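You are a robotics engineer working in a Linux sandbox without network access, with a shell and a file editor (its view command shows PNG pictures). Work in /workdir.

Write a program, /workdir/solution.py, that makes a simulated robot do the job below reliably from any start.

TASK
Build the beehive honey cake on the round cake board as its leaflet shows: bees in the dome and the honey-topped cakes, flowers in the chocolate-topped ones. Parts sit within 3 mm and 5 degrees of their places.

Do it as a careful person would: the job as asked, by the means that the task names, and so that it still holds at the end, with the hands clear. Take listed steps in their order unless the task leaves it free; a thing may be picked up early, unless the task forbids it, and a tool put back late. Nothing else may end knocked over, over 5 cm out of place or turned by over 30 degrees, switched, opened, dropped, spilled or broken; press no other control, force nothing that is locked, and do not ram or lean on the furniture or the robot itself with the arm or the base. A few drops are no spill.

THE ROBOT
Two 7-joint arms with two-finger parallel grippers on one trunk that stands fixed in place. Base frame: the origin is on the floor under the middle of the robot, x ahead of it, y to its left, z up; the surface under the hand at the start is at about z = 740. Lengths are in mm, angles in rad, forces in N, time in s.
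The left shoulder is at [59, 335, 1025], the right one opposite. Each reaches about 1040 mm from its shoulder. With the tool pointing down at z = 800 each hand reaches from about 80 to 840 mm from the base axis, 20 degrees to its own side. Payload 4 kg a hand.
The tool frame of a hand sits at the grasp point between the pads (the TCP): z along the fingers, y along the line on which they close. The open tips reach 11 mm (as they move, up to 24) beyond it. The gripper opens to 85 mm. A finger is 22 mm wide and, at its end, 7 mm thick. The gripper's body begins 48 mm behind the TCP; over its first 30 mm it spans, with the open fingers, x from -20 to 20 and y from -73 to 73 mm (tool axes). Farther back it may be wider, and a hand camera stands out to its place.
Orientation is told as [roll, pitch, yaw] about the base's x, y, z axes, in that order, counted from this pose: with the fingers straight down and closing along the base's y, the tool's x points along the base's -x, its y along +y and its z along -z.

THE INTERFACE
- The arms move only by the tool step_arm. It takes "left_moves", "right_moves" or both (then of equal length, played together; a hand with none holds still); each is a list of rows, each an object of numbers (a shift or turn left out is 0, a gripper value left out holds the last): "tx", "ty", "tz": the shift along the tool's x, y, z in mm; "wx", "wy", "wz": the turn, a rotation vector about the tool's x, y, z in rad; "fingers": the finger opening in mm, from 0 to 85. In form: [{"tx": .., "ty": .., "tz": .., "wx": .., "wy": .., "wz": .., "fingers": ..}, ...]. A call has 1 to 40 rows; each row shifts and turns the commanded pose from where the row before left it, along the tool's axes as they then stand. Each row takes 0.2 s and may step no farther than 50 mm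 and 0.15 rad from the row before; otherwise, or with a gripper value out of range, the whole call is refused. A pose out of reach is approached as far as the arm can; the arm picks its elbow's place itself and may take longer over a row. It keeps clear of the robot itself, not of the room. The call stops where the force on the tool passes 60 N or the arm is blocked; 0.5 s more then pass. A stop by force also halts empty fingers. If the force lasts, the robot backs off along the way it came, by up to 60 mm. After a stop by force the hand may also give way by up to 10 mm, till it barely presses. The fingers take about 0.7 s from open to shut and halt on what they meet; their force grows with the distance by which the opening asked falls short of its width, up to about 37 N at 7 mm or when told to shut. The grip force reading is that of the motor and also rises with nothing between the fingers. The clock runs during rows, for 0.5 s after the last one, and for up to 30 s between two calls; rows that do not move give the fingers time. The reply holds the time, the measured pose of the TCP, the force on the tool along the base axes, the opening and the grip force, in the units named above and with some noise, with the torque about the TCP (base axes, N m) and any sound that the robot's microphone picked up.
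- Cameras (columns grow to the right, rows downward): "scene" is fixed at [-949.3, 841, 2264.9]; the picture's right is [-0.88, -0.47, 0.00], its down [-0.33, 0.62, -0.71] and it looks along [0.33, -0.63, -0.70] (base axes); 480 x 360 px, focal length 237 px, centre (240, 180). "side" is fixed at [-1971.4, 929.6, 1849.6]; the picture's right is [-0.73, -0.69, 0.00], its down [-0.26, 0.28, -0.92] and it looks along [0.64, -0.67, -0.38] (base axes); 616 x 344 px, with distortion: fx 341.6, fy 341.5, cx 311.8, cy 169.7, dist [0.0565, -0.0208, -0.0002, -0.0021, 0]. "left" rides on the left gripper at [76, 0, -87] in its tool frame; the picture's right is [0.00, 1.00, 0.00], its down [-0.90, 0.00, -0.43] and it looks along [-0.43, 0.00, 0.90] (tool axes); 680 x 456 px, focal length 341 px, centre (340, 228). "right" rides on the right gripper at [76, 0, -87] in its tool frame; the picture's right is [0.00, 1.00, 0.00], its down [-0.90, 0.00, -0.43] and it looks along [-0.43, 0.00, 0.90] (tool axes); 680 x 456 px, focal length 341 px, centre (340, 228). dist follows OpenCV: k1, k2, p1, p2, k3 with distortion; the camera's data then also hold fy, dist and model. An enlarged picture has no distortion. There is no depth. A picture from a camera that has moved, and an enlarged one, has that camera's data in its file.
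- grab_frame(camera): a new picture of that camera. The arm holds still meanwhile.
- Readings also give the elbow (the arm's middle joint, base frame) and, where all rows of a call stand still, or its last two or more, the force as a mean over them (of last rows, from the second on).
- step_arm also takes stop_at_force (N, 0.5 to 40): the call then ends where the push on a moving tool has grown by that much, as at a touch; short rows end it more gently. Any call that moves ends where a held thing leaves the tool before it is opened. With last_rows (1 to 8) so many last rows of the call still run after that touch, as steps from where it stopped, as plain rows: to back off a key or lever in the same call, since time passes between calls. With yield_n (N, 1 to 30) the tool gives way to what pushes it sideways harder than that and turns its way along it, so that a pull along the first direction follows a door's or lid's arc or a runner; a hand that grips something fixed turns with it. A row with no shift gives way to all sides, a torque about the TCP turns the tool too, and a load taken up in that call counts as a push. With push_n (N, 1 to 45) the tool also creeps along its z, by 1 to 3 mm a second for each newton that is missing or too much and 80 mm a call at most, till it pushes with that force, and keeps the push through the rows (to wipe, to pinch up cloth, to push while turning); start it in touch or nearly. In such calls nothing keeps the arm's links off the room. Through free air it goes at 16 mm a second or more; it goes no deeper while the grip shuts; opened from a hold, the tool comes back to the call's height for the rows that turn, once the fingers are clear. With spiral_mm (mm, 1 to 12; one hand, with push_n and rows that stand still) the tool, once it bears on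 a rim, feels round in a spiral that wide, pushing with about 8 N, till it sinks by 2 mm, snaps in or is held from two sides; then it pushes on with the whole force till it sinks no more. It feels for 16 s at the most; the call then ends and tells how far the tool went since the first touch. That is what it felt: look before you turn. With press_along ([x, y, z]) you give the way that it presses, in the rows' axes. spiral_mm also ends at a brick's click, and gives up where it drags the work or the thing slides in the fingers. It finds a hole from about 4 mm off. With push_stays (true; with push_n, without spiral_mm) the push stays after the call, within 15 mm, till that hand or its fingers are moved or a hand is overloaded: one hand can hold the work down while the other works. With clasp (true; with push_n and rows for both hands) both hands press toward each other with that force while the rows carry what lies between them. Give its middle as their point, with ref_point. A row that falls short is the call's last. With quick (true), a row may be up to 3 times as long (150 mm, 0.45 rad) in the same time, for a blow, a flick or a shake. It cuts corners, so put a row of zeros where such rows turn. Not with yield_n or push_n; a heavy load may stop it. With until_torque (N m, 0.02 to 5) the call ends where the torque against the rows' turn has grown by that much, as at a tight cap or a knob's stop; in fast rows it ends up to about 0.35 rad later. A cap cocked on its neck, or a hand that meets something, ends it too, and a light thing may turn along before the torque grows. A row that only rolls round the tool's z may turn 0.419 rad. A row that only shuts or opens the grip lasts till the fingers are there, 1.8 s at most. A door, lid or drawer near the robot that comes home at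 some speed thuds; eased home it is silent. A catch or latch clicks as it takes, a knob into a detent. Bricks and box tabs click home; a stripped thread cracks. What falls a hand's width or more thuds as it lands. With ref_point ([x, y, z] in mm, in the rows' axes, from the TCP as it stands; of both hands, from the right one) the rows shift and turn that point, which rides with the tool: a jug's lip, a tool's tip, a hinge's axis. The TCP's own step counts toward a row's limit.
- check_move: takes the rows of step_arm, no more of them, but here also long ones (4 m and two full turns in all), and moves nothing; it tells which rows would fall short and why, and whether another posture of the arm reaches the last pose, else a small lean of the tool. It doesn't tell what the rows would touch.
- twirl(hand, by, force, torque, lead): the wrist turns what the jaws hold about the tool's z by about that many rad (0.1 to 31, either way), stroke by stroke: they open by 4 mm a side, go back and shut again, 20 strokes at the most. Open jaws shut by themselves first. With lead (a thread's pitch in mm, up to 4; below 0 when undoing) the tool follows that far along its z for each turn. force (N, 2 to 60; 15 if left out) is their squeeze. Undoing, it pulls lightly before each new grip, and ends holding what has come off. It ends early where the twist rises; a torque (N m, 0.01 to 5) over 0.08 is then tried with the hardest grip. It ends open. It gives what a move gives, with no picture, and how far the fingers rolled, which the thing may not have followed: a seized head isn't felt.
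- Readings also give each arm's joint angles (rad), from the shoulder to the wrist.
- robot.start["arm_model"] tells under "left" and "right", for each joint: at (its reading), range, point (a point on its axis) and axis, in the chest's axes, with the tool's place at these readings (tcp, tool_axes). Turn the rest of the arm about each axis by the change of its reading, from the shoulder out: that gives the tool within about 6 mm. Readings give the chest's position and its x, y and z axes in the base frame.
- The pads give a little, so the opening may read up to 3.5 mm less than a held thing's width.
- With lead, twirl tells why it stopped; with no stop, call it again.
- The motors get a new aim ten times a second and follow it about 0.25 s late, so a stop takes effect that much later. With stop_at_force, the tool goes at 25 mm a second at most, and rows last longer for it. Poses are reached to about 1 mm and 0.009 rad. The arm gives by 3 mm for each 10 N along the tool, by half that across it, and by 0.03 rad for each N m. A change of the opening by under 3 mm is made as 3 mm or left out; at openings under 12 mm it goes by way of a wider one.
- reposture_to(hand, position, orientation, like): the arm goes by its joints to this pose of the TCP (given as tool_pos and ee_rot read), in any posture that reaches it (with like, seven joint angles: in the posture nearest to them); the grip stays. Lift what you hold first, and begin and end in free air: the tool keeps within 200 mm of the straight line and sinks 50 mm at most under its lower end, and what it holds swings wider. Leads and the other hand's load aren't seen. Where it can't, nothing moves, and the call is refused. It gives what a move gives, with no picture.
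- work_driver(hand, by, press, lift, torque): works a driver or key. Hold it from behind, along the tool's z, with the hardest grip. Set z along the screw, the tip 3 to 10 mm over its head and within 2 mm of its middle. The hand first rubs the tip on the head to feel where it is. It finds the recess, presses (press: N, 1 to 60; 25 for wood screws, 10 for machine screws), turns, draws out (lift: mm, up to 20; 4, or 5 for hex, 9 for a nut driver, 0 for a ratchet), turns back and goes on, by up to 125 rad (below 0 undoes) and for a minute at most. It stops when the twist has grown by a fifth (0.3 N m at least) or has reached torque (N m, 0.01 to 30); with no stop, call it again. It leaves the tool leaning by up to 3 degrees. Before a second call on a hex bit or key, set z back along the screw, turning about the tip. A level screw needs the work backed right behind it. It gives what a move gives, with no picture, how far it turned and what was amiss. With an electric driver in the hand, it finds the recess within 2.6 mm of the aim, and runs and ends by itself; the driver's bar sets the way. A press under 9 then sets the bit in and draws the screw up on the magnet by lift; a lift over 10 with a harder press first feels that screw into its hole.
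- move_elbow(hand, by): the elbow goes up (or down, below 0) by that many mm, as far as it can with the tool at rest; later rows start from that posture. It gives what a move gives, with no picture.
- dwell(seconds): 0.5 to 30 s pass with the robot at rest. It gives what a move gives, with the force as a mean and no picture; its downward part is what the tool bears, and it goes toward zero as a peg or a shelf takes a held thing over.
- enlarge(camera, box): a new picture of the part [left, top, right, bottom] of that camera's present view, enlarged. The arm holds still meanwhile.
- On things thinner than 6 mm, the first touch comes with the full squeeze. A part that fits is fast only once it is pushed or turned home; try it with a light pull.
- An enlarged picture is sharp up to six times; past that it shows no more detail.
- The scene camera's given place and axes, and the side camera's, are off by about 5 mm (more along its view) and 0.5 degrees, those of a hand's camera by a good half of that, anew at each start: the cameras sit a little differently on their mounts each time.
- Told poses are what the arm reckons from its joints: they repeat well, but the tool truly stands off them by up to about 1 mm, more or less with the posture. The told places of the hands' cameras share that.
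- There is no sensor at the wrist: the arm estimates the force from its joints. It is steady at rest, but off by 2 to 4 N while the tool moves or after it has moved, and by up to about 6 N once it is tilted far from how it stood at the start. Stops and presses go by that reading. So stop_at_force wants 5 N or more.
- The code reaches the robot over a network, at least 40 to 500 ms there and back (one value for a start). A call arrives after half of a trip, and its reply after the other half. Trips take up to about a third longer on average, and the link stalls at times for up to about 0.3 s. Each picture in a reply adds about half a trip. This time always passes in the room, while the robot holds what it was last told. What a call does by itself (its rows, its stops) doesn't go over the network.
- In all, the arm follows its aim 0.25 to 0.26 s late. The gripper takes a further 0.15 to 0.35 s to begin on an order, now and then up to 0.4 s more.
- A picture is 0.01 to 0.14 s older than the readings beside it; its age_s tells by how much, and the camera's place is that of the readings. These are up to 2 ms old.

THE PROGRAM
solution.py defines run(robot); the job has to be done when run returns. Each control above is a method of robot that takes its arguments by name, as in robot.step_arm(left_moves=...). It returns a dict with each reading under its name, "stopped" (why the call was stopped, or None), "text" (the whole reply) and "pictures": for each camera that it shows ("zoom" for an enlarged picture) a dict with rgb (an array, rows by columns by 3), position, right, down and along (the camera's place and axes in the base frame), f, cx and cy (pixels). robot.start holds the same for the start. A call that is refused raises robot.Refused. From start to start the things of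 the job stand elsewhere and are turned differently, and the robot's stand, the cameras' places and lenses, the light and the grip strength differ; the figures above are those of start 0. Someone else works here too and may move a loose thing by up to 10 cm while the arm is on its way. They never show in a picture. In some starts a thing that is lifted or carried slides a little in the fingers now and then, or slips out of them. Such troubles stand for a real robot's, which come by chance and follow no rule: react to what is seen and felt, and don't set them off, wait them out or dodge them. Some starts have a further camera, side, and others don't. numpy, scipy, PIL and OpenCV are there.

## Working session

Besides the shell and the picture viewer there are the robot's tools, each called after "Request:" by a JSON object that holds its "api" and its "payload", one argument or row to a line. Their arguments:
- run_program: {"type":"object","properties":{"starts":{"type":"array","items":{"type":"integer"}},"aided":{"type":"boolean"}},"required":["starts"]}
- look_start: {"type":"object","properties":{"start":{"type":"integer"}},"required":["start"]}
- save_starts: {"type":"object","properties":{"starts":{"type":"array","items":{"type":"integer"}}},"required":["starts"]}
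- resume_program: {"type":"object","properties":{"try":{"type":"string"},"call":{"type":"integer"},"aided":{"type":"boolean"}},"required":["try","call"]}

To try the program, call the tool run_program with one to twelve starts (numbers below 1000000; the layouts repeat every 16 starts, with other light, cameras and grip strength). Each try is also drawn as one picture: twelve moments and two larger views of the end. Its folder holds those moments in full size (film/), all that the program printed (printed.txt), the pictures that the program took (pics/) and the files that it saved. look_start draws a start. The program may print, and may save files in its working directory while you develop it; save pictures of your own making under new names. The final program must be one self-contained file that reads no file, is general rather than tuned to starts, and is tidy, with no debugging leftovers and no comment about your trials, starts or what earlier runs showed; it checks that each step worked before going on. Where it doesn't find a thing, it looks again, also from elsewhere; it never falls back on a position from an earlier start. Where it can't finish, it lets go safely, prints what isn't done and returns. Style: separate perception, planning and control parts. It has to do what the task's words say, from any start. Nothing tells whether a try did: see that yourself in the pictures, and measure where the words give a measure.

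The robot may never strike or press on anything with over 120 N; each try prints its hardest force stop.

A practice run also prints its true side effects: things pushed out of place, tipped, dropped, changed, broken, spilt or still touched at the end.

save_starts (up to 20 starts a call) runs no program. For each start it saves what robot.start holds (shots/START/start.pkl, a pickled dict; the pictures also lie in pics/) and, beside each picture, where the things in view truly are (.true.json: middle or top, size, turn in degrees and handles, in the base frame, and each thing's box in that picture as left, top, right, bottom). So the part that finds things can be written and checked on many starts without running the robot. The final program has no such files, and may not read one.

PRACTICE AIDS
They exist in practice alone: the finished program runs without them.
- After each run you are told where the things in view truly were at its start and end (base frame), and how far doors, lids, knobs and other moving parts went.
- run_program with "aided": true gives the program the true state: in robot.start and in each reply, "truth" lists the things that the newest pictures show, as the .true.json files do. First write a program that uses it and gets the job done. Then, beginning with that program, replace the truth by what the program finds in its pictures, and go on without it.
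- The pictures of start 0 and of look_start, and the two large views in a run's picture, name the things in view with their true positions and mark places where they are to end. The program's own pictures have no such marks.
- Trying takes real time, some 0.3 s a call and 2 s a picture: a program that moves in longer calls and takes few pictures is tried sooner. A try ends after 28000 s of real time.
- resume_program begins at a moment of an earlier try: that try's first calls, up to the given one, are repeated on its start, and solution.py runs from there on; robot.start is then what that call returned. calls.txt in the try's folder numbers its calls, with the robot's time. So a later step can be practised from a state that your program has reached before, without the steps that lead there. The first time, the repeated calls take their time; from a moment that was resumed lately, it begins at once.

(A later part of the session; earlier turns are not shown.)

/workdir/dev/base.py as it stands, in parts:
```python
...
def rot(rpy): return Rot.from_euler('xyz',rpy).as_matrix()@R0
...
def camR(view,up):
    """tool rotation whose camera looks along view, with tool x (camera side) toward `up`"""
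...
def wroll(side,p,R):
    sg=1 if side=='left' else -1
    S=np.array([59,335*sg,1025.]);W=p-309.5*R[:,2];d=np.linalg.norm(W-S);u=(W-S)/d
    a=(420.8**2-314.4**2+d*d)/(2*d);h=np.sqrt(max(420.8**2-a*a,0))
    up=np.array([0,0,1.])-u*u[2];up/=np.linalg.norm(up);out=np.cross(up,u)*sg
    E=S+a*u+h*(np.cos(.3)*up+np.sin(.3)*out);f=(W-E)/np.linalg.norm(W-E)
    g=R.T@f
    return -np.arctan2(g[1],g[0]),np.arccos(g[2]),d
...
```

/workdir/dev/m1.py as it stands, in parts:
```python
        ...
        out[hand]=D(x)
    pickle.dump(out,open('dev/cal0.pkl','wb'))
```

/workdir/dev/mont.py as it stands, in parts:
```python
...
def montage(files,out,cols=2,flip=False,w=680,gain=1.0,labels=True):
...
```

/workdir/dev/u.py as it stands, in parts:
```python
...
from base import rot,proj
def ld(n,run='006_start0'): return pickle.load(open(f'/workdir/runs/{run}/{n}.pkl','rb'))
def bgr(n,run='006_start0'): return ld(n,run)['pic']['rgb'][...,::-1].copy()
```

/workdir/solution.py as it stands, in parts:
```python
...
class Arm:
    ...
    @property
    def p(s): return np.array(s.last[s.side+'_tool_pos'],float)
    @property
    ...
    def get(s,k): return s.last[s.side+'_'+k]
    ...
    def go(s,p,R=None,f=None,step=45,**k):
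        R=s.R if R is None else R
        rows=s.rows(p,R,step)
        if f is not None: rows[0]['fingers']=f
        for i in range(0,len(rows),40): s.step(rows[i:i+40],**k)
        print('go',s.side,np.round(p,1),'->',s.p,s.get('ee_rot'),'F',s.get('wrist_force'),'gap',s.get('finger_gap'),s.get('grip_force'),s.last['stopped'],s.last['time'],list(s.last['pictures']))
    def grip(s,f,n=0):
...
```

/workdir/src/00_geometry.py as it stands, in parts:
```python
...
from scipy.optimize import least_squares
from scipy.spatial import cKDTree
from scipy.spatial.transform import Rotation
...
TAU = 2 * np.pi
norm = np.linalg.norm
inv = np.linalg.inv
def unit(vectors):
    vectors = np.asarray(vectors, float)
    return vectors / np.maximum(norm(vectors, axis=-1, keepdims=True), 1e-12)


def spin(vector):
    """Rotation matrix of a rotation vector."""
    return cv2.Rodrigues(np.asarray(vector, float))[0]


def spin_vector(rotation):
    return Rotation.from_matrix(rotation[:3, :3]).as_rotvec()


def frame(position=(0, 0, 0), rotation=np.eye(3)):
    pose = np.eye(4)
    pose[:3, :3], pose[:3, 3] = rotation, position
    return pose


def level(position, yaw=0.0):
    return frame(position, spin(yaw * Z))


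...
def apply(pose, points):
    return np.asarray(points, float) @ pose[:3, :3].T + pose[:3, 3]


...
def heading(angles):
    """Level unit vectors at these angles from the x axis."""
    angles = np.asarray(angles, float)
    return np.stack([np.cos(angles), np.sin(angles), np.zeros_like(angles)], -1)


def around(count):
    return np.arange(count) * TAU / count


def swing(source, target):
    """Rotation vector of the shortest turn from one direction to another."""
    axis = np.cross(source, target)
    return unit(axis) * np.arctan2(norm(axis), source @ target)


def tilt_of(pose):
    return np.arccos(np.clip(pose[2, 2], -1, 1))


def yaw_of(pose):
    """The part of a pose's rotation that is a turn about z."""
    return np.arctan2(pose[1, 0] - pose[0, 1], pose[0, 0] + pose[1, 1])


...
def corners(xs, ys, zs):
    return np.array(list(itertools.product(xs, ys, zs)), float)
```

```bash
cd /workdir; cat > src/10_kit.py <<'E'
# ======================================================================================
# The kit: shapes of the parts, the board, the rack and the hand
# ======================================================================================

# Tones of a picture in which outlines are sought; ANY stands for a step of any colour.
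BRIGHT, ORANGE, PURPLE, WARM, ANY = range(5)

Outline = namedtuple("Outline", "points tangents falling tones")


class Piece:
    """A convex, one-coloured piece of a shape. Its tone is above (sign 1) or below
    (sign -1) that of what surrounds it. A flat piece is a hole's mouth and faces up."""

    def __init__(self, vertices, tone=None, sign=1, samples=40):
        self.vertices, self.tone, self.sign, self.samples = vertices, tone, sign, samples
        self.centre = vertices.mean(0)
        self.flat = np.ptp(vertices[:, 2]) < 1e-6
        if not self.flat:
            self.faces = np.unique(ConvexHull(vertices).equations.round(4), axis=0)

    def outline(self, eye):
        along = unit(self.centre - eye)
        across = unit(np.cross(along, np.eye(3)[np.argmin(abs(along))]))
        rays = self.vertices - eye
        image = rays @ np.c_[across, np.cross(along, across)] / (rays @ along)[:, None]
        hull = cv2.convexHull(np.float32(1000 * image), returnPoints=False).ravel()
        loop = np.r_[hull, hull[0]]
        run = np.r_[0, np.cumsum(norm(np.diff(image[loop], axis=0), axis=1))]
        at = np.interp((np.arange(self.samples) + 0.5) / self.samples * run[-1],
                       run, np.arange(len(loop)))
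        first, second = (self.vertices[loop[at.astype(int) + i]] for i in (0, 1))
        points = first + (at % 1)[:, None] * (second - first)
        return Outline(points, unit(second - first), self.sign * unit(points - self.centre),
                       np.full(self.samples, self.tone))

    def hides(self, points, eye):
        """Which of the points have this piece between them and the eye."""
        start = points @ self.faces[:, :3].T + self.faces[:, 3] + 0.15
        slope = self.faces[:, :3] @ eye + self.faces[:, 3] + 0.15 - start
        crossing = -start / np.where(slope == 0, 1e-9, slope)
        enter = np.where(slope < 0, crossing, 0).max(1)
        leave = np.where(slope >= 0, crossing, 1).min(1)
        return np.maximum(enter, 0) < np.minimum(leave, 1)


class Shape:
    def __init__(self, *pieces):
        self.pieces = pieces
        cloud = np.vstack([piece.vertices for piece in pieces])
        self.reach = norm(cloud, axis=1).max()
        ways = np.vstack([heading(around(24)) + rise * Z for rise in (-4, -0.3, 0.3, 4)])
        self.extremes = cloud[np.unique(np.argmax(ways @ cloud.T, axis=1))]

    def outline(self, pose, eye):
        """The outlines seen from the eye, in the base frame."""
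        eye = apply(inv(pose), eye)
        drawn = [piece for piece in self.pieces if piece.tone is not None
                 and not (piece.flat and eye[2] < piece.centre[2])]
        points, tangents, falling, tones = map(
            np.concatenate, zip(*(piece.outline(eye) for piece in drawn)))
        owners = np.repeat([-1 if piece.flat else self.pieces.index(piece) for piece in drawn],
                           [piece.samples for piece in drawn])
        seen = np.ones(len(points), bool)
        for index, piece in enumerate(self.pieces):
            others = seen & (owners >= 0) & (owners != index)
            if not piece.flat and others.any():
                seen[others] = ~piece.hides(points[others], eye)
        turn = pose[:3, :3].T
        return Outline(apply(pose, points[seen]), tangents[seen] @ turn, falling[seen] @ turn,
                       tones[seen])


def lathe(*profile, sides=72):
    """Vertices of a solid of revolution from its (radius, z) profile."""
    return np.vstack([radius * heading(around(sides)) + z * Z for radius, z in profile])


def hexagon(*profile):
    """Vertices of a six-sided solid with flats facing x, from its (apothem, z) profile."""
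    return np.vstack([apothem / np.cos(TAU / 12) * heading(around(6) + TAU / 12) + z * Z
                      for apothem, z in profile])


def ellipsoid(radius, half_length, start=-1.0, end=1.0):
    """Vertices of the slice of an ellipsoid round z between two shares of its half length."""
    low, high = np.arcsin([start, end])
    latitudes = np.linspace(low, high, 2 + int((high - low) / 0.35))
    return lathe(*zip(radius * np.cos(latitudes), half_length * np.sin(latitudes)), sides=18)


@dataclass(eq=False)
class Kind:
    """A sort of part. Cakes have their origin under their middle, toppers in their head."""
    name: str
    shape: Shape
    radius: float
    height: float            # of the top over the origin
    folds: int = 0           # its symmetry about z; 0 if it is round
    bore: float = 0.0        # radius of a ring's hole
    tip: float = 0.0         # depth of a topper's point under the origin
    seat: float = 0.0        # height of a topper's origin over the mouth of its hole


def layer(name, radius, bore=0.0, folds=0):
    pieces = [Piece(lathe((radius - 0.7, 14.2), (radius - 2.2, 16)), BRIGHT, samples=60),
              Piece(lathe((radius - 1, 0), (radius, 2), (radius, 12.5), sides=24))]
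    if bore:
        pieces.append(Piece(lathe((bore, 16)), BRIGHT, -1, 60))
    return Kind(name, Shape(*pieces), radius, 16, folds, bore)


def comb(name, tone):
    shape = Shape(Piece(hexagon((22, 29.2), (22, 30.8), (20.8, 32)), tone, samples=72),
                  Piece(hexagon((21.5, 0), (21.5, 28))),
                  Piece(hexagon((2.5, 30.2)), BRIGHT, -1, 18))
    return Kind(name, shape, 25.4, 32, 6)


def stick(top, tip):
    return Piece(lathe((2, top), (2, 1.5 - tip), (1.2, -tip), sides=16), ANY, samples=44)


def bee():
    lengthwise = spin(TAU / 4 * Y).T
    borders = np.array([-11.5, -9.6, -8.0, -3.6, -1.0, 1.5, 4.1, 8.5, 11.5]) / 11.5
    pieces = [Piece(ellipsoid(7, 11.5, start, end) @ lengthwise,
                    *((BRIGHT, -1) if i % 2 else (ORANGE, 1)), samples=24)
              for i, (start, end) in enumerate(zip(borders, borders[1:]))]
    for side in (1, -1):
        wing = frame((-1.8, 3.3 * side, 8.2), spin(-0.35 * side * Z) @ spin(0.6 * side * X))
        pieces.append(Piece(apply(wing, ellipsoid(1, 0.7) * (6.3, 3.6, 1))))
    return Kind("sugar bee", Shape(*pieces, stick(-6, 24)), 11.5, 10.5, 1, tip=24, seat=6.5)


def flower():
    pieces = [Piece(ellipsoid(4.8, 2.3) + 7 * way, PURPLE, samples=26)
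              for way in heading(around(5))]
    pieces += [Piece(ellipsoid(3.7, 2.3) + 1.5 * Z, ORANGE, samples=20),
               Piece(lathe((8, -1.5), (8, -6), (3.5, -10), sides=16), PURPLE, -1, 36)]
    return Kind("sugar flower", Shape(*pieces, stick(-9, 27)), 11.8, 4, 5, tip=27, seat=10)


DOORWAY = layer("doorway layer", 58, 30, folds=1)
LAYERS = [DOORWAY, layer("widest plain layer", 55, 27), layer("wide layer", 50, 23),
          layer("medium layer", 44, 19), layer("narrow layer", 37, 14), layer("solid layer", 29)]
DOME = Kind("dome", Shape(
    Piece(lathe((19.3, 0), (20, 1), (20, 10), (18.5, 15), (15.5, 19), (11, 21.3), (4.2, 22)),
          ORANGE, samples=60),
    Piece(lathe((2.5, 20.2)), BRIGHT, -1, 18)), 20, 22)
HONEY = comb("honey-topped cake", ORANGE)
CHOCOLATE = comb("chocolate-topped cake", PURPLE)
BEE, FLOWER = bee(), flower()

BOARD_RADIUS, BOARD_HEIGHT, POCKET_CIRCLE, POCKET_DEPTH = 126, 26, 91, 5
BOARD = Shape(Piece(lathe((BOARD_RADIUS - 1, -BOARD_HEIGHT), (BOARD_RADIUS, -24),
                          (BOARD_RADIUS, -1), (BOARD_RADIUS - 1, 0), sides=120), WARM, samples=90),
              Piece(lathe((59.6, -0.5)), BRIGHT, -1, 72),
              *(Piece(hexagon((23, -0.5)) + POCKET_CIRCLE * way, BRIGHT, -1, 36)
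                for way in heading(around(6))))


E
sed -i 's/from scipy.spatial import cKDTree/from scipy.spatial import ConvexHull, cKDTree/' src/00_geometry.py
cat > src/15_hand.py <<'E'
FULL_GAP = 85.0


def fingertip(gap):
    """How far the fingertips reach beyond the TCP at an opening."""
    return np.interp(gap, (0, 15, 30, 45, 60, 72, 85), (24.3, 24.2, 23.4, 21.7, 18.9, 15.7, 11))


def pad(gap, side):
    tip = fingertip(gap)
    return corners((-11, 11), side * (gap / 2 + np.array([0, 7])), (tip - 38, tip))


def finger_hulls(gap):
    """Convex point sets, in the tool frame, that cover the gripper in its own camera's view."""
    tip, half = fingertip(gap), gap / 2
    hulls = [corners((-38, 32), (-42, 42), (-75, -46))]
    for side in (1, -1):
        knuckle = corners((-20, 20), (half - 2, half + 18), (tip - 54, tip - 36))
        hulls += [pad(gap, side)] + [points * (1, side, 1) for points in (
            corners((-10, 10), (half + 6, half + 15), (tip - 38, tip - 5)),
            np.vstack([knuckle, corners((-20, 20), (4, 22), (-82, -70))]),
            np.vstack([corners((-15, 15), (half + 10, half + 33), (tip - 60, tip - 42)),
                       corners((-15, 15), (45, 75), (-85, -80))]))]
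    return hulls


E
cat > src/20_vision.py <<'E'
# ======================================================================================
# Perception
# ======================================================================================

PICTURE_SIZE = np.array([680, 456])
TONE_STEPS = np.array([14.0, 22.0, 0.045, 0.09, 14.0])   # the least step that counts as an edge

Fit = namedtuple("Fit", "pose quality seen")
Matches = namedtuple("Matches", "points normals pixels weights seen")


def table_colour(rgb):
    """The colour of the grey table, which fills most of a wide picture."""
    colours = np.log(rgb[:rgb.shape[0] * 6 // 10:3, ::3].reshape(-1, 3) + 4.0)
    warmth = colours[:, 0] - colours[:, 2]
    grey = colours[abs(warmth - np.percentile(warmth, 20)) < 0.06]
    return np.exp(np.median(grey - grey[:, 1:2], axis=0) + np.median(grey[:, 1]))


def sample(image, pixels):
    pixels = np.float32(pixels)
    return cv2.remap(image, pixels[..., 0], pixels[..., 1], cv2.INTER_LINEAR,
                     borderMode=cv2.BORDER_REPLICATE)


@dataclass
class Camera:
    """A hand's camera: its told and its calibrated pose on the tool, and its colour cast."""
    told_mount: np.ndarray
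    mount: np.ndarray
    cast: np.ndarray
    focal: float
    centre: np.ndarray

    @staticmethod
    def told_pose(picture):
        axes = np.c_[picture["right"], picture["down"], picture["along"]]
        return frame(picture["position"], Rotation.from_matrix(axes).as_matrix())

    @classmethod
    def from_picture(cls, picture, tool):
        mount, grey = inv(tool) @ cls.told_pose(picture), table_colour(picture["rgb"])
        return cls(mount, mount.copy(), grey / grey[1], picture["f"],
                   np.array([picture["cx"], picture["cy"]]))

    def project(self, tool, points):
        local = apply(inv(tool @ self.mount), points)
        return local[..., :2] / np.maximum(local[..., 2:], 1) * self.focal + self.centre

    def box_around(self, tool, points):
        """The part of the picture to enlarge so as to show these points."""
        pixels = np.clip(self.project(tool, points), 0, PICTURE_SIZE)
        low, high = pixels.min(0), pixels.max(0)
        half = PICTURE_SIZE / 2 * np.clip(((high - low) / PICTURE_SIZE).max(), 0.18, 1)
        middle = np.clip((low + high) / 2, half, PICTURE_SIZE - half)
        return [int(round(value)) for value in (*(middle - half), *(middle + half))]


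class View:
    """A picture from a hand's camera, with its tones and the place it was taken from."""

    def __init__(self, picture, camera, gap):
        self.camera, self.gap = camera, gap
        self.tool = Camera.told_pose(picture) @ inv(camera.told_mount)
        self.focal, self.centre = picture["f"], np.array([picture["cx"], picture["cy"]]) - 0.5
        rgb = np.ascontiguousarray(picture["rgb"])
        if picture.get("dist") is not None:
            lens = self.lens.copy()
            lens[1, 1] = picture["fy"]
            rgb = cv2.undistort(rgb, lens, np.array(picture["dist"], float), None, self.lens)
        self.size = np.array(rgb.shape[1::-1])
        self.glare = rgb.min(2) > 235
        self.rgb = cv2.GaussianBlur(np.float32((rgb + 4.0) / camera.cast), (0, 0), 0.7)
        red, green, blue = cv2.split(self.rgb)
        self.redness, self.yellowness = np.log(red / green), np.log(green / blue)
        self.tones = cv2.merge([green, red - blue,
                                np.clip(self.redness - self.yellowness, -0.25, 0.3),
                                np.clip(self.redness + self.yellowness, -0.1, 0.35)])
        self.clear = self._clear_of_gripper()

    @property
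    def pose(self):
        return self.tool @ self.camera.mount

    @property
    def eye(self):
        return self.pose[:3, 3]

    @property
    def lens(self):
        return np.array([[self.focal, 0, self.centre[0]], [0, self.focal, self.centre[1]], Z])

    def _clear_of_gripper(self):
        mask = np.ones(self.size[::-1], np.uint8)
        for hull in finger_hulls(self.gap):
            pixels = self.project(apply(self.tool, hull))
            cv2.fillConvexPoly(mask, cv2.convexHull(np.int32(pixels.round())), 0)
        return cv2.erode(mask, np.ones((7, 7), np.uint8)) > 0

    def project(self, points):
        local = apply(inv(self.pose), points)
        return local[..., :2] / np.maximum(local[..., 2:], 1) * self.focal + self.centre

    def rays(self, pixels):
        flat = (np.asarray(pixels, float) - self.centre) / self.focal
        return unit(np.concatenate([flat, np.ones_like(flat[..., :1])], -1) @ self.pose[:3, :3].T)

    def on_level(self, pixels, z):
        """The points at height z that these pixels show."""
        rays = self.rays(pixels)
        return self.eye + rays * (z - self.eye[2]) / np.minimum(rays[..., 2:], -0.02)

    def pixel_size(self, points):
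        return np.maximum((points - self.eye) @ self.pose[:3, 2], 1) / self.focal

    def shows(self, points):
        """Which points lie in the picture and not behind the gripper."""
        pixels = self.project(points)
        inside = ((pixels > 3) & (pixels < self.size - 4)).all(-1)
        columns, rows = np.clip(pixels, 0, self.size - 1).astype(int).T
        between = abs(apply(inv(self.tool), points)[..., 1]) < self.gap / 2 - 1
        near = norm(points - self.tool[:3, 3], axis=-1) < 55
        return inside & (self.clear[rows, columns] | between & near)

    def trace(self, shape, pose):
        """A shape's outline here: points, pixels, normals along which the tone falls, tones,
        and the share of the outline that is in view."""
        points, tangents, falling, tones = shape.outline(pose, self.eye)
        pixels, ahead, beside = self.project(
            np.stack([points, points + 0.1 * tangents, points + 0.1 * falling]))
        normals = unit(ahead - pixels) @ np.array([[0, -1], [1, 0]])
        normals *= np.where(((beside - pixels) * normals).sum(1) < 0, -1, 1)[:, None]
        seen = self.shows(points)
        return points[seen], pixels[seen], normals[seen], tones[seen], seen.mean()


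def match_edges(view, shape, pose, radius):
    """For each point of the outline, the edge in the picture within the radius (mm)."""
    points, pixels, normals, tones, seen = view.trace(shape, pose)
    if len(points) < 8:
        return None
    reach = max(radius / view.pixel_size(points).mean(), 1.5)
    step = max(0.5, reach / 12)
    span = max(2, round(1.2 / step))
    offsets = np.arange(-round(reach / step) - span, round(reach / step) + span + 1) * step
    lines = pixels[:, None] + offsets[:, None] * normals[:, None]
    sideways = (normals @ np.array([[0, -1], [1, 0]]))[:, None]
    toned, coloured = (sum(sample(image, lines + k * sideways) for k in (-1.3, 0, 1.3)) / 3
                       for image in (view.tones, view.rgb))
    falls = np.dstack([toned[:, :-2 * span] - toned[:, 2 * span:],
                       norm(coloured[:, :-2 * span] - coloured[:, 2 * span:], axis=2) / 1.5])
    rows = np.arange(len(points))
    strength = falls[rows, :, tones] / TONE_STEPS[tones][:, None]
    before, middle, after = strength[:, :-2], strength[:, 1:-1], strength[:, 2:]
    offsets = offsets[span + 1:-span - 1]
    peaks = np.where((middle >= before) & (middle > after), np.maximum(middle, 0), 0)
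    best = np.argmax(np.sqrt(peaks) * np.exp(-0.7 * (offsets / reach) ** 2), axis=1)
    before, middle, after = before[rows, best], middle[rows, best], after[rows, best]
    nudge = np.clip((after - before) / np.maximum(4 * middle - 2 * (before + after), 1e-6), -1, 1)
    found = pixels + (offsets[best] + nudge * step)[:, None] * normals
    return Matches(points, normals, found, np.clip(2 * peaks[rows, best] - 0.5, 0, 1), seen)


def misfit(view, points, matches):
    """How far (mm) each point lies from its matched edge."""
    apart = ((view.project(points) - matches.pixels) * matches.normals).sum(1)
    return apart * view.pixel_size(points)


def refine(views, shape, pose, slack, anchor=None, radii=(2.5, 1.5, 1.0, 0.7, 0.7)):
    """Fits a pose to the edges in the views. The slack is how far it is expected to lie from
    the anchor: a shift along and a turn about each base axis."""
    anchor = pose if anchor is None else anchor
    stiffness = np.diag(1 / np.square(slack))
    quality = seen = 0.0
    for radius in radii:
        found = [(view, match_edges(view, shape, pose, radius)) for view in views]
        found = [(view, matches, apply(inv(pose), matches.points))
                 for view, matches in found if matches]
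        if not found:
            return Fit(pose, 0.0, 0.0)
        for _ in range(3):
            drift = np.r_[pose[:3, 3] - anchor[:3, 3], spin_vector(pose @ inv(anchor))]
            system, load, shares = stiffness.copy(), stiffness @ drift, []
            for view, matches, local in found:
                points = apply(pose, local)
                errors, grain = misfit(view, points, matches), view.pixel_size(points)
                slant = ((view.project(points) - view.centre) * matches.normals).sum(1)
                pull = np.c_[matches.normals, -slant / view.focal] @ view.pose[:3, :3].T
                rates = np.c_[pull, np.cross(points - pose[:3, 3], pull)]
                noise = 0.12 + 0.3 * grain
                trust = matches.weights / (1 + (errors / np.maximum(noise, radius / 4)) ** 2)
                weighted = rates.T * trust * 40 / len(points) / noise ** 2
                system, load = system + weighted @ rates, load + weighted @ errors
                shares.append(np.mean(matches.weights * (abs(errors) < 0.3 + 0.7 * grain)))
            change = -np.linalg.solve(system, load)
            pose = frame(pose[:3, 3] + change[:3], spin(change[3:]) @ pose[:3, :3])
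        quality, seen = np.mean(shares), max(matches.seen for _, matches, _ in found)
    return Fit(pose, quality, seen)


def sweep(view, shape, poses, radius):
    """Slides each pose's outline over the picture, up to the radius (mm) each way.
    Gives (score, pose, pixel shift) for each, the best first."""
    grain = float(view.pixel_size(poses[0][:3, 3]))
    shrink = min(1.0, grain / max(0.6, radius / 14))
    small = cv2.resize(view.tones / np.float32(TONE_STEPS[:ANY]), None, fx=shrink, fy=shrink,
                       interpolation=cv2.INTER_AREA)
    small = cv2.GaussianBlur(small, (0, 0), 0.8)
    slopes = np.stack(np.gradient(small, axis=(1, 0)), -1)
    slopes /= norm(slopes, axis=-1, keepdims=True) + 0.25
    steps = np.arange(-int(radius / grain * shrink), int(radius / grain * shrink) + 1)
    shifts = np.array(list(itertools.product(steps, steps)))
    results = []
    for pose in poses:
        _, pixels, normals, tones, seen = view.trace(shape, pose)
        if len(pixels) < 8:
            continue
        cells = np.int32((pixels + 0.5) * shrink) + shifts[:, None]
        cells = np.clip(cells, 0, np.array(small.shape[1::-1]) - 1)
        slope = slopes[cells[..., 1], cells[..., 0], np.where(tones == ANY, ORANGE, tones)]
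        agreement = -(slope * normals).sum(-1)
        scores = np.where(tones == ANY, abs(agreement), agreement).mean(1) * min(1, 0.6 + seen)
        results.append((scores.max(), pose, shifts[scores.argmax()] / shrink))
    return sorted(results, key=lambda result: -result[0])


def locate(view, shape, poses, radius, slack, keep=2, plane=Z):
    """The best fit of a shape near one of the poses, which may be off by the radius within
    the plane that has the given normal."""
    fits = [Fit(poses[0], 0.0, 0.0)]
    for _, pose, shift in sweep(view, shape, poses, radius)[:keep]:
        ray = view.rays(view.project(pose[:3, 3]) + shift)
        origin = view.eye + ray * ((pose[:3, 3] - view.eye) @ plane) / (ray @ plane)
        fits.append(refine([view], shape, frame(origin, pose[:3, :3]), slack))
    return max(fits, key=lambda fit: fit.quality)


E
cat > build.py <<'E'
import glob,sys
src=''.join(open(f).read() for f in sorted(glob.glob('/workdir/src/*.py')))
open('/workdir/dev/lib.py','w').write(src.rstrip()+'\n')
if len(sys.argv)>1:
    extra=''.join('\n\n'+open(f).read() for f in sys.argv[1:] if f!='final')
    open('/workdir/solution.py','w').write(src.rstrip()+'\n'+extra)
E
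cat > dev/v.py <<'E'
import pickle,json,time,glob,sys,os
from dev.lib import *
import dev.lib as lib
from dev.mont import montage
np.set_printoptions(precision=2,suppress=True,linewidth=170)
def ld(n,run='006_start0'): return pickle.load(open(f'/workdir/runs/{run}/{n}.pkl','rb'))
def toolpose(r,h): return frame(r[h+'_tool_pos'],Rotation.from_euler('xyz',r[h+'_ee_rot']).as_matrix()@np.diag([-1.,1,-1]))
def cams0():
    d=pickle.load(open('shots/0/start.pkl','rb'));cal=pickle.load(open('dev/cal0.pkl','rb'));out={}
    for h in cal:
        c=Camera.from_picture(d['pictures'][h],toolpose(d,h));c.mount=c.told_mount@cal[h];out[h]=c
    return out
def draw(view,items,gamma=.8):
    im=np.ascontiguousarray((255*np.clip(view.rgb[...,::-1]/255,0,1)**gamma).astype(np.uint8))
    cs,_=cv2.findContours(view.clear.astype(np.uint8),cv2.RETR_LIST,cv2.CHAIN_APPROX_NONE);cv2.drawContours(im,cs,-1,(120,60,60),1)
    for it in items:
        shape,pose=it[:2]
        _,px,n,t,_=view.trace(shape,pose)
        for p,k in zip(px,t): cv2.circle(im,(int(p[0]*8),int(p[1]*8)),10 if view.focal>400 else 4,[(255,0,0),(255,0,255),(0,200,0),(0,255,255),(0,0,255)][k],-1,cv2.LINE_AA,3)
        if len(it)>2 and len(px): cv2.putText(im,it[2],tuple(np.clip(px.min(0).astype(int),12,600).tolist()),0,.5,(0,255,0),1,cv2.LINE_AA)
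    return im
def fs(f): return '%s yaw %.1f tilt %.1f q %.2f seen %.2f'%(f.pose[:3,3],np.degrees(yaw_of(f.pose)),np.degrees(tilt_of(f.pose)),f.quality,f.seen)
E
python3 build.py; cat > dev/m2.py <<'E'
from dev.v import *
C=cams0();V=lambda n,run='006_start0',h='right':View(ld(n,run)['pic'],C[h],85.1)
r3='003_start0';rad=np.radians
ims=[]
for kind,pose,vs in [(BEE,level([632-7,-383,747],rad(-91))@frame(rotation=spin(X*TAU/4)),[V('bee0'),V('bee2z',r3),V('beez',r3)]),(FLOWER,level([617,-425,767],rad(-166)),[V('flower0'),V('flowerz',r3)]),(DOME,level([718,-277,740]),[V('dome0'),V('domez',r3)]),(HONEY,level([614,-96,740],rad(132)),[V('honey0'),V('combz',r3)]),(CHOCOLATE,level([623,-249,740],rad(-124)),[V('choc0')]),(LAYERS[4],level([788,-430,740]),[V('r740'),V('r741')])]:
    for v in vs:
        t=time.time();f=locate(v,kind.shape,[pose],6,[5,5,2,.1,.1,.1]);print(kind.name,fs(f),'%.2fs'%(time.time()-t));ims.append(draw(v,[(kind.shape,f.pose)]))
montage(ims,'view/a.png',3,w=600)
E
python3 -m dev.m2
```

```text
sugar bee [ 625.37 -384.65  746.  ] yaw -89.4 tilt 89.8 q 0.93 seen 1.00 0.03s
sugar bee [ 626.71 -384.7   746.04] yaw -86.6 tilt 89.2 q 0.87 seen 1.00 0.03s
sugar bee [ 625.52 -385.03  745.67] yaw -89.5 tilt 90.3 q 0.94 seen 1.00 0.03s
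sugar flower [ 617.73 -427.18  769.99] yaw -166.1 tilt 1.1 q 0.96 seen 1.00 0.03s
sugar flower [ 616.96 -427.02  769.2 ] yaw -166.4 tilt 1.4 q 0.65 seen 1.00 0.03s
dome [ 718.18 -278.41  739.1 ] yaw 0.1 tilt 0.9 q 1.00 seen 1.00 0.02s
dome [ 718.57 -278.51  739.21] yaw 0.3 tilt 3.5 q 0.76 seen 1.00 0.02s
honey-topped cake [614.7  -97.35 737.89] yaw 132.2 tilt 0.3 q 1.00 seen 1.00 0.02s
honey-topped cake [616.47 -97.85 737.95] yaw 132.1 tilt 0.9 q 0.97 seen 1.00 0.02s
chocolate-topped cake [ 624.37 -251.17  736.92] yaw -123.9 tilt 2.1 q 1.00 seen 1.00 0.02s
narrow layer [ 788.85 -431.82  738.3 ] yaw -0.6 tilt 0.4 q 1.00 seen 1.00 0.02s
narrow layer [ 790.23 -431.61  739.45] yaw 1.8 tilt 0.5 q 1.00 seen 1.00 0.02s
```

View /workdir/view/a.png

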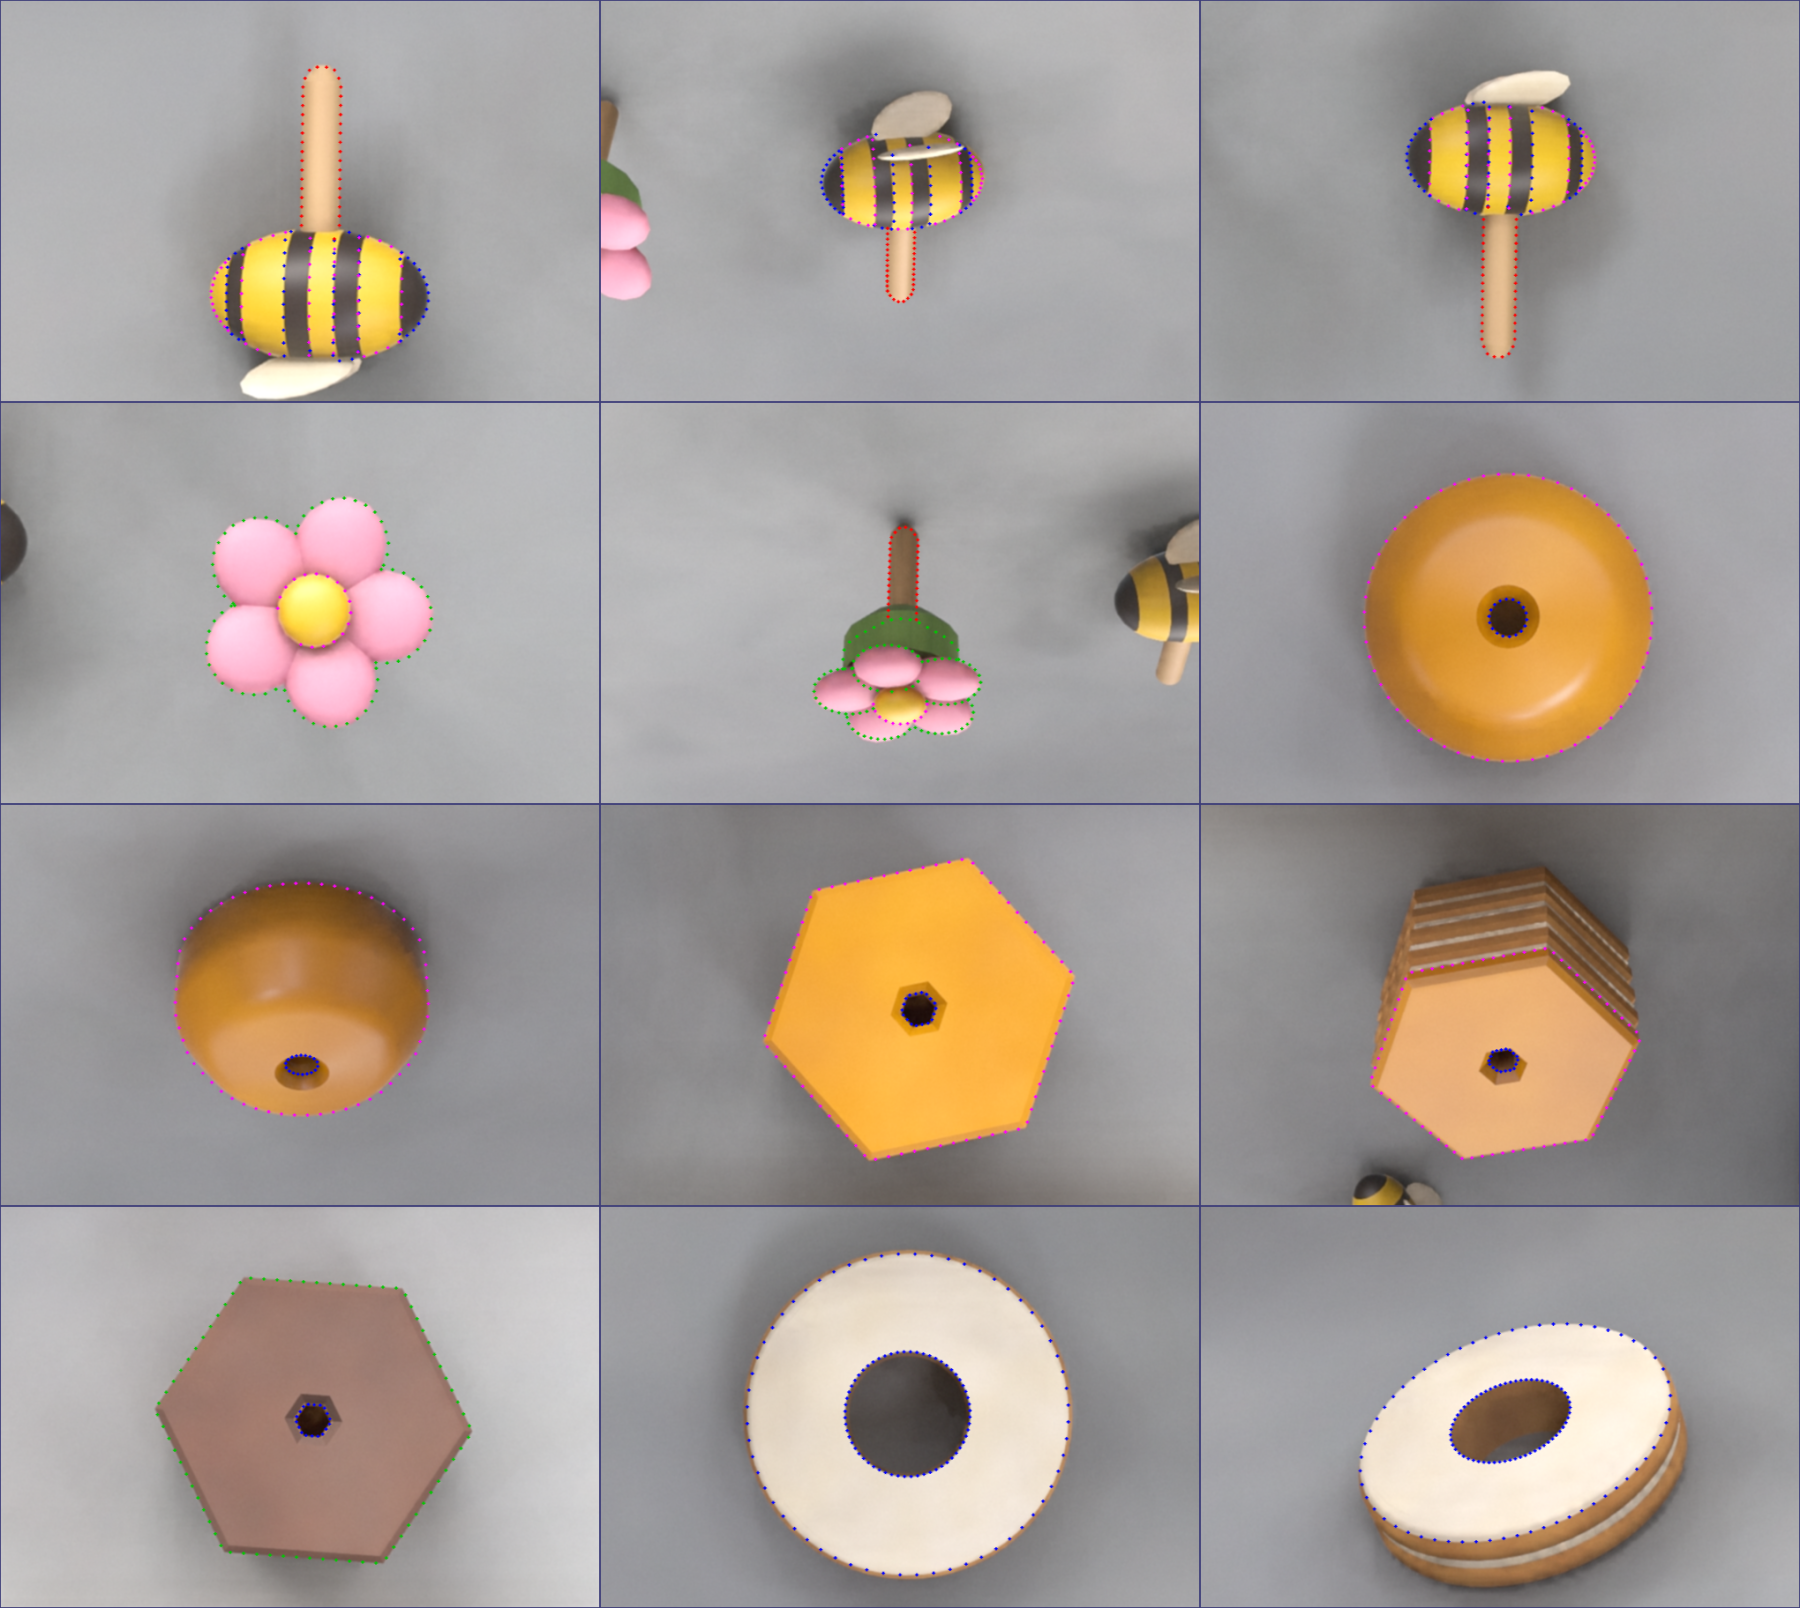

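```bash
cd /workdir; cat > dev/m3.py <<'E'
from dev.v import *
from dev.base import rot,camR,wroll
import re
d=pickle.load(open('shots/0/start.pkl','rb'));chest=frame(d['chest position'])
def fk(m,q):
    T=chest.copy();ax=[];pt=[]
    for a,p,dq in zip(m['axis'],m['point'],q-np.array(m['at'])):
        ax.append(T[:3,:3]@a);pt.append(apply(T,p));R=spin(unit(a)*dq);T=T@frame(p-R@p,R)
    T=T@frame(m['tcp'],np.array(m['tool_axes']).T);ax=np.array(ax)
    return T,np.vstack([np.cross(ax,T[:3,3]-np.array(pt)).T/1000,ax.T])
def sim(h,q,p,R,k):
    m=d['arm_model'][h];T0=fk(m,q)[0];sw=swing(T0[:3,2],R[:,2]);M=(spin(sw)@T0[:3,:3]).T@R;tw=yaw_of(M)
    want=wroll(h,p,R)[0]-q[6]*(1 if h=='left' else -1);tw+=TAU*np.round((want-tw)/TAU)
    n=4*int(np.ceil(max(norm(p-T0[:3,3])/45,np.hypot(norm(sw),tw)/.14,1)))
    for t in np.linspace(0,1,n+1)[1:]:
        G=frame(T0[:3,3]+(p-T0[:3,3])*t,spin(sw*t)@T0[:3,:3]@spin(Z*tw*t))
        T,J=fk(m,q);e=np.r_[(G[:3,3]-T[:3,3])/1000,spin_vector(G@inv(T))];Ji=J.T@inv(J@J.T+1e-4*np.eye(6))
        q=q+Ji@e+k*(np.eye(7)-Ji@J)@(np.array(m['at'])-q)
    return q
B=np.array([653,95,766.])
def la(P,v,u,dist): R=camR(v,u);return np.array(P)-unit(v)*dist-R@[76,0,-87],R
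seq=[([653,95,960],rot([0,0,y])) for y in(.2,1.57,3.14,4.5)]+[la(B+[-50,0,0],[0,0,-1],[1,0,0],300),la(B+[-50,0,0],[.5,0,-1],[1,0,0],300),la(B+[0,50,0],[0,-.5,-1],[0,-1,0],300),la(B+[-80,46,0],[.5,0,-1],[1,0,0],220),la(B+[-80,46,0],[0,0,-1],[1,0,0],220)]+[la(P,[.1,0,-1],[1,0,0],300) for P in([458,364,756],[754,300,756],[845,448,756],[611,476,756])]
qs=[np.array(d['left_joint angles'])]+[np.array(eval(re.search(r' q (\[.*?\])',l).group(1))) for l in open('runs/006_start0/printed.txt') if l.startswith('tr left')]
for i,(p,R) in enumerate(seq): print(qs[i+1],[round(abs(sim('left',qs[i],np.array(p,float),R,k)-qs[i+1]).max(),2) for k in(0,.001,.004)])
E
python3 -m dev.m3 | sed 's/np.float64//g'
```

```text
[ 0.18  0.96 -0.65  0.74  0.52  1.56  2.34] [(0.01), (0.01), (0.01)]
[ 0.24  0.91 -0.4   0.75  0.31  1.52  1.06] [(0.02), (0.02), (0.02)]
[ 0.34  0.88 -0.09  0.77  0.07  1.49 -0.41] [(0.01), (0.01), (0.02)]
[ 0.42  0.88  0.13  0.76 -0.1   1.5  -1.68] [(0.03), (0.03), (0.02)]
[ 0.54  0.45 -0.02  1.7   0.39  0.66 -0.82] [(0.02), (0.01), (0.02)]
[ 1.69  0.71  1.14  2.34 -0.13 -0.22 -0.76] [(1.22), (1.2), (1.13)]
[-0.16  0.96  0.26  1.15  2.1  -1.56 -0.92] [(0.05), (0.01), (0.15)]
[ 1.4   0.85  0.9   2.47 -0.09 -0.6  -0.83] [(0.33), (0.38), (0.51)]
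[ 0.72  0.5   0.3   1.98  0.2   0.29 -0.66] [(0.01), (0.03), (0.1)]
[-0.03 -0.04  0.14  2.47 -0.46  0.19  0.61] [(0.14), (0.13), (0.08)]
[ 0.23  0.56  0.27  1.61 -0.29  0.45  0.18] [(0.02), (0.02), (0.01)]
[-0.14  0.78  0.14  1.17 -0.34  0.68  0.42] [(0.02), (0.02), (0.01)]
[-0.51  0.35 -0.14  1.99 -0.47  0.32  0.81] [(0.02), (0.02), (0.03)]
```

```bash
cd /workdir
cat > dev/m4.py <<'E'
from dev.v import *
C=cams0();V=lambda n,run='006_start0',h='right',g=85.1:View(ld(n,run)['pic'],C[h],g)
def holes(v):
    g=v.rgb[...,0];bh=cv2.morphologyEx(g,cv2.MORPH_BLACKHAT,np.ones((13,13)));cl=cv2.medianBlur(np.uint8(np.clip(v.tones[...,1],0,255)),15)
    n,lab,st,cen=cv2.connectedComponentsWithStats(np.uint8((bh>60)&(cl>40)&v.clear));P=v.on_level(cen[1:],766)
    k=(abs(P[:,0]-532)<15)&(P[:,1]<-60)&(P[:,1]>-370);return cen[1:][k]
vs=[V('rack2'),V('br1'),V('br2'),V('br3'),V('br6'),V('br0'),V('g0','005_start0'),V('g2','005_start0'),V('comb','003_start0')];H=[holes(v) for v in vs];print([len(h) for h in H])
def res(x):
    P=x[:3]+heading(x[3])*x[4]*np.arange(-3,4)[:,None];r=[]
    for v,h in zip(vs,H):
        q=v.project(P)
        for p in h: r+=list(p-q[np.argmin(norm(q-p,axis=1))])
    return r
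o=least_squares(res,[532,-204,766,1.57,45],loss='cauchy');print(o.x,np.median(abs(o.fun)))
def ortho(v,c,ex,ey,s):
    u,w=np.meshgrid(np.arange(680)-340,np.arange(456)-228);P=np.array(c)+u[...,None]/s*ex+w[...,None]/s*ey
    im=np.ascontiguousarray(np.uint8(255*np.clip(sample(v.rgb,v.project(P))/255,0,1)**.7)[...,::-1]);g=10 if s<5 else 5
    for a in range(-200,201,g):
        for b in range(-200,201,g): cv2.circle(im,(int(340+a*s),int(228+b*s)),1,(0,0,255) if a%(5*g)==0 or b%(5*g)==0 else (0,255,0),-1)
    return im
ims=[ortho(vs[0],o.x[:3],heading(o.x[3]),heading(o.x[3]+TAU/4),2)]
v=V('pk0',h='left');f=locate(v,BOARD,[level([652.5,94.5,765.3],-1.553)],3,[3,3,.5,.003,.003,.003]);print(fs(f))
c=apply(f.pose,91*heading(4*TAU/6));n=f.pose[:3,:3]@heading(TAU/6)
ims.append(ortho(v,c+23*n,np.cross(Z,n),-Z,16))
A=Shape(Piece(pad(85.1,1),ANY,samples=80),Piece(pad(85.1,-1),ANY,samples=80))
ims+=[draw(V(n),[(A,V(n).tool)],.5) for n in('finA','finB')]
for g,gg in((58,58.4),(22,22.4)):
    v=V('f%d'%g,'005_start0',g=gg);ims.append(draw(v,[(Shape(Piece(pad(gg,1),ANY,samples=200),Piece(pad(gg,-1),ANY,samples=200)),v.tool)],.5))
montage(ims,'view/a.png',2)
E
python3 -m dev.m4
```

```text
[7, 1, 0, 1, 0, 5, 4, 5, 5]
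[ 534.63 -206.49  764.7     1.46   45.31] 8.462574082730669
[652.22  94.14 765.35] yaw -88.8 tilt 0.1 q 0.74 seen 0.16
```

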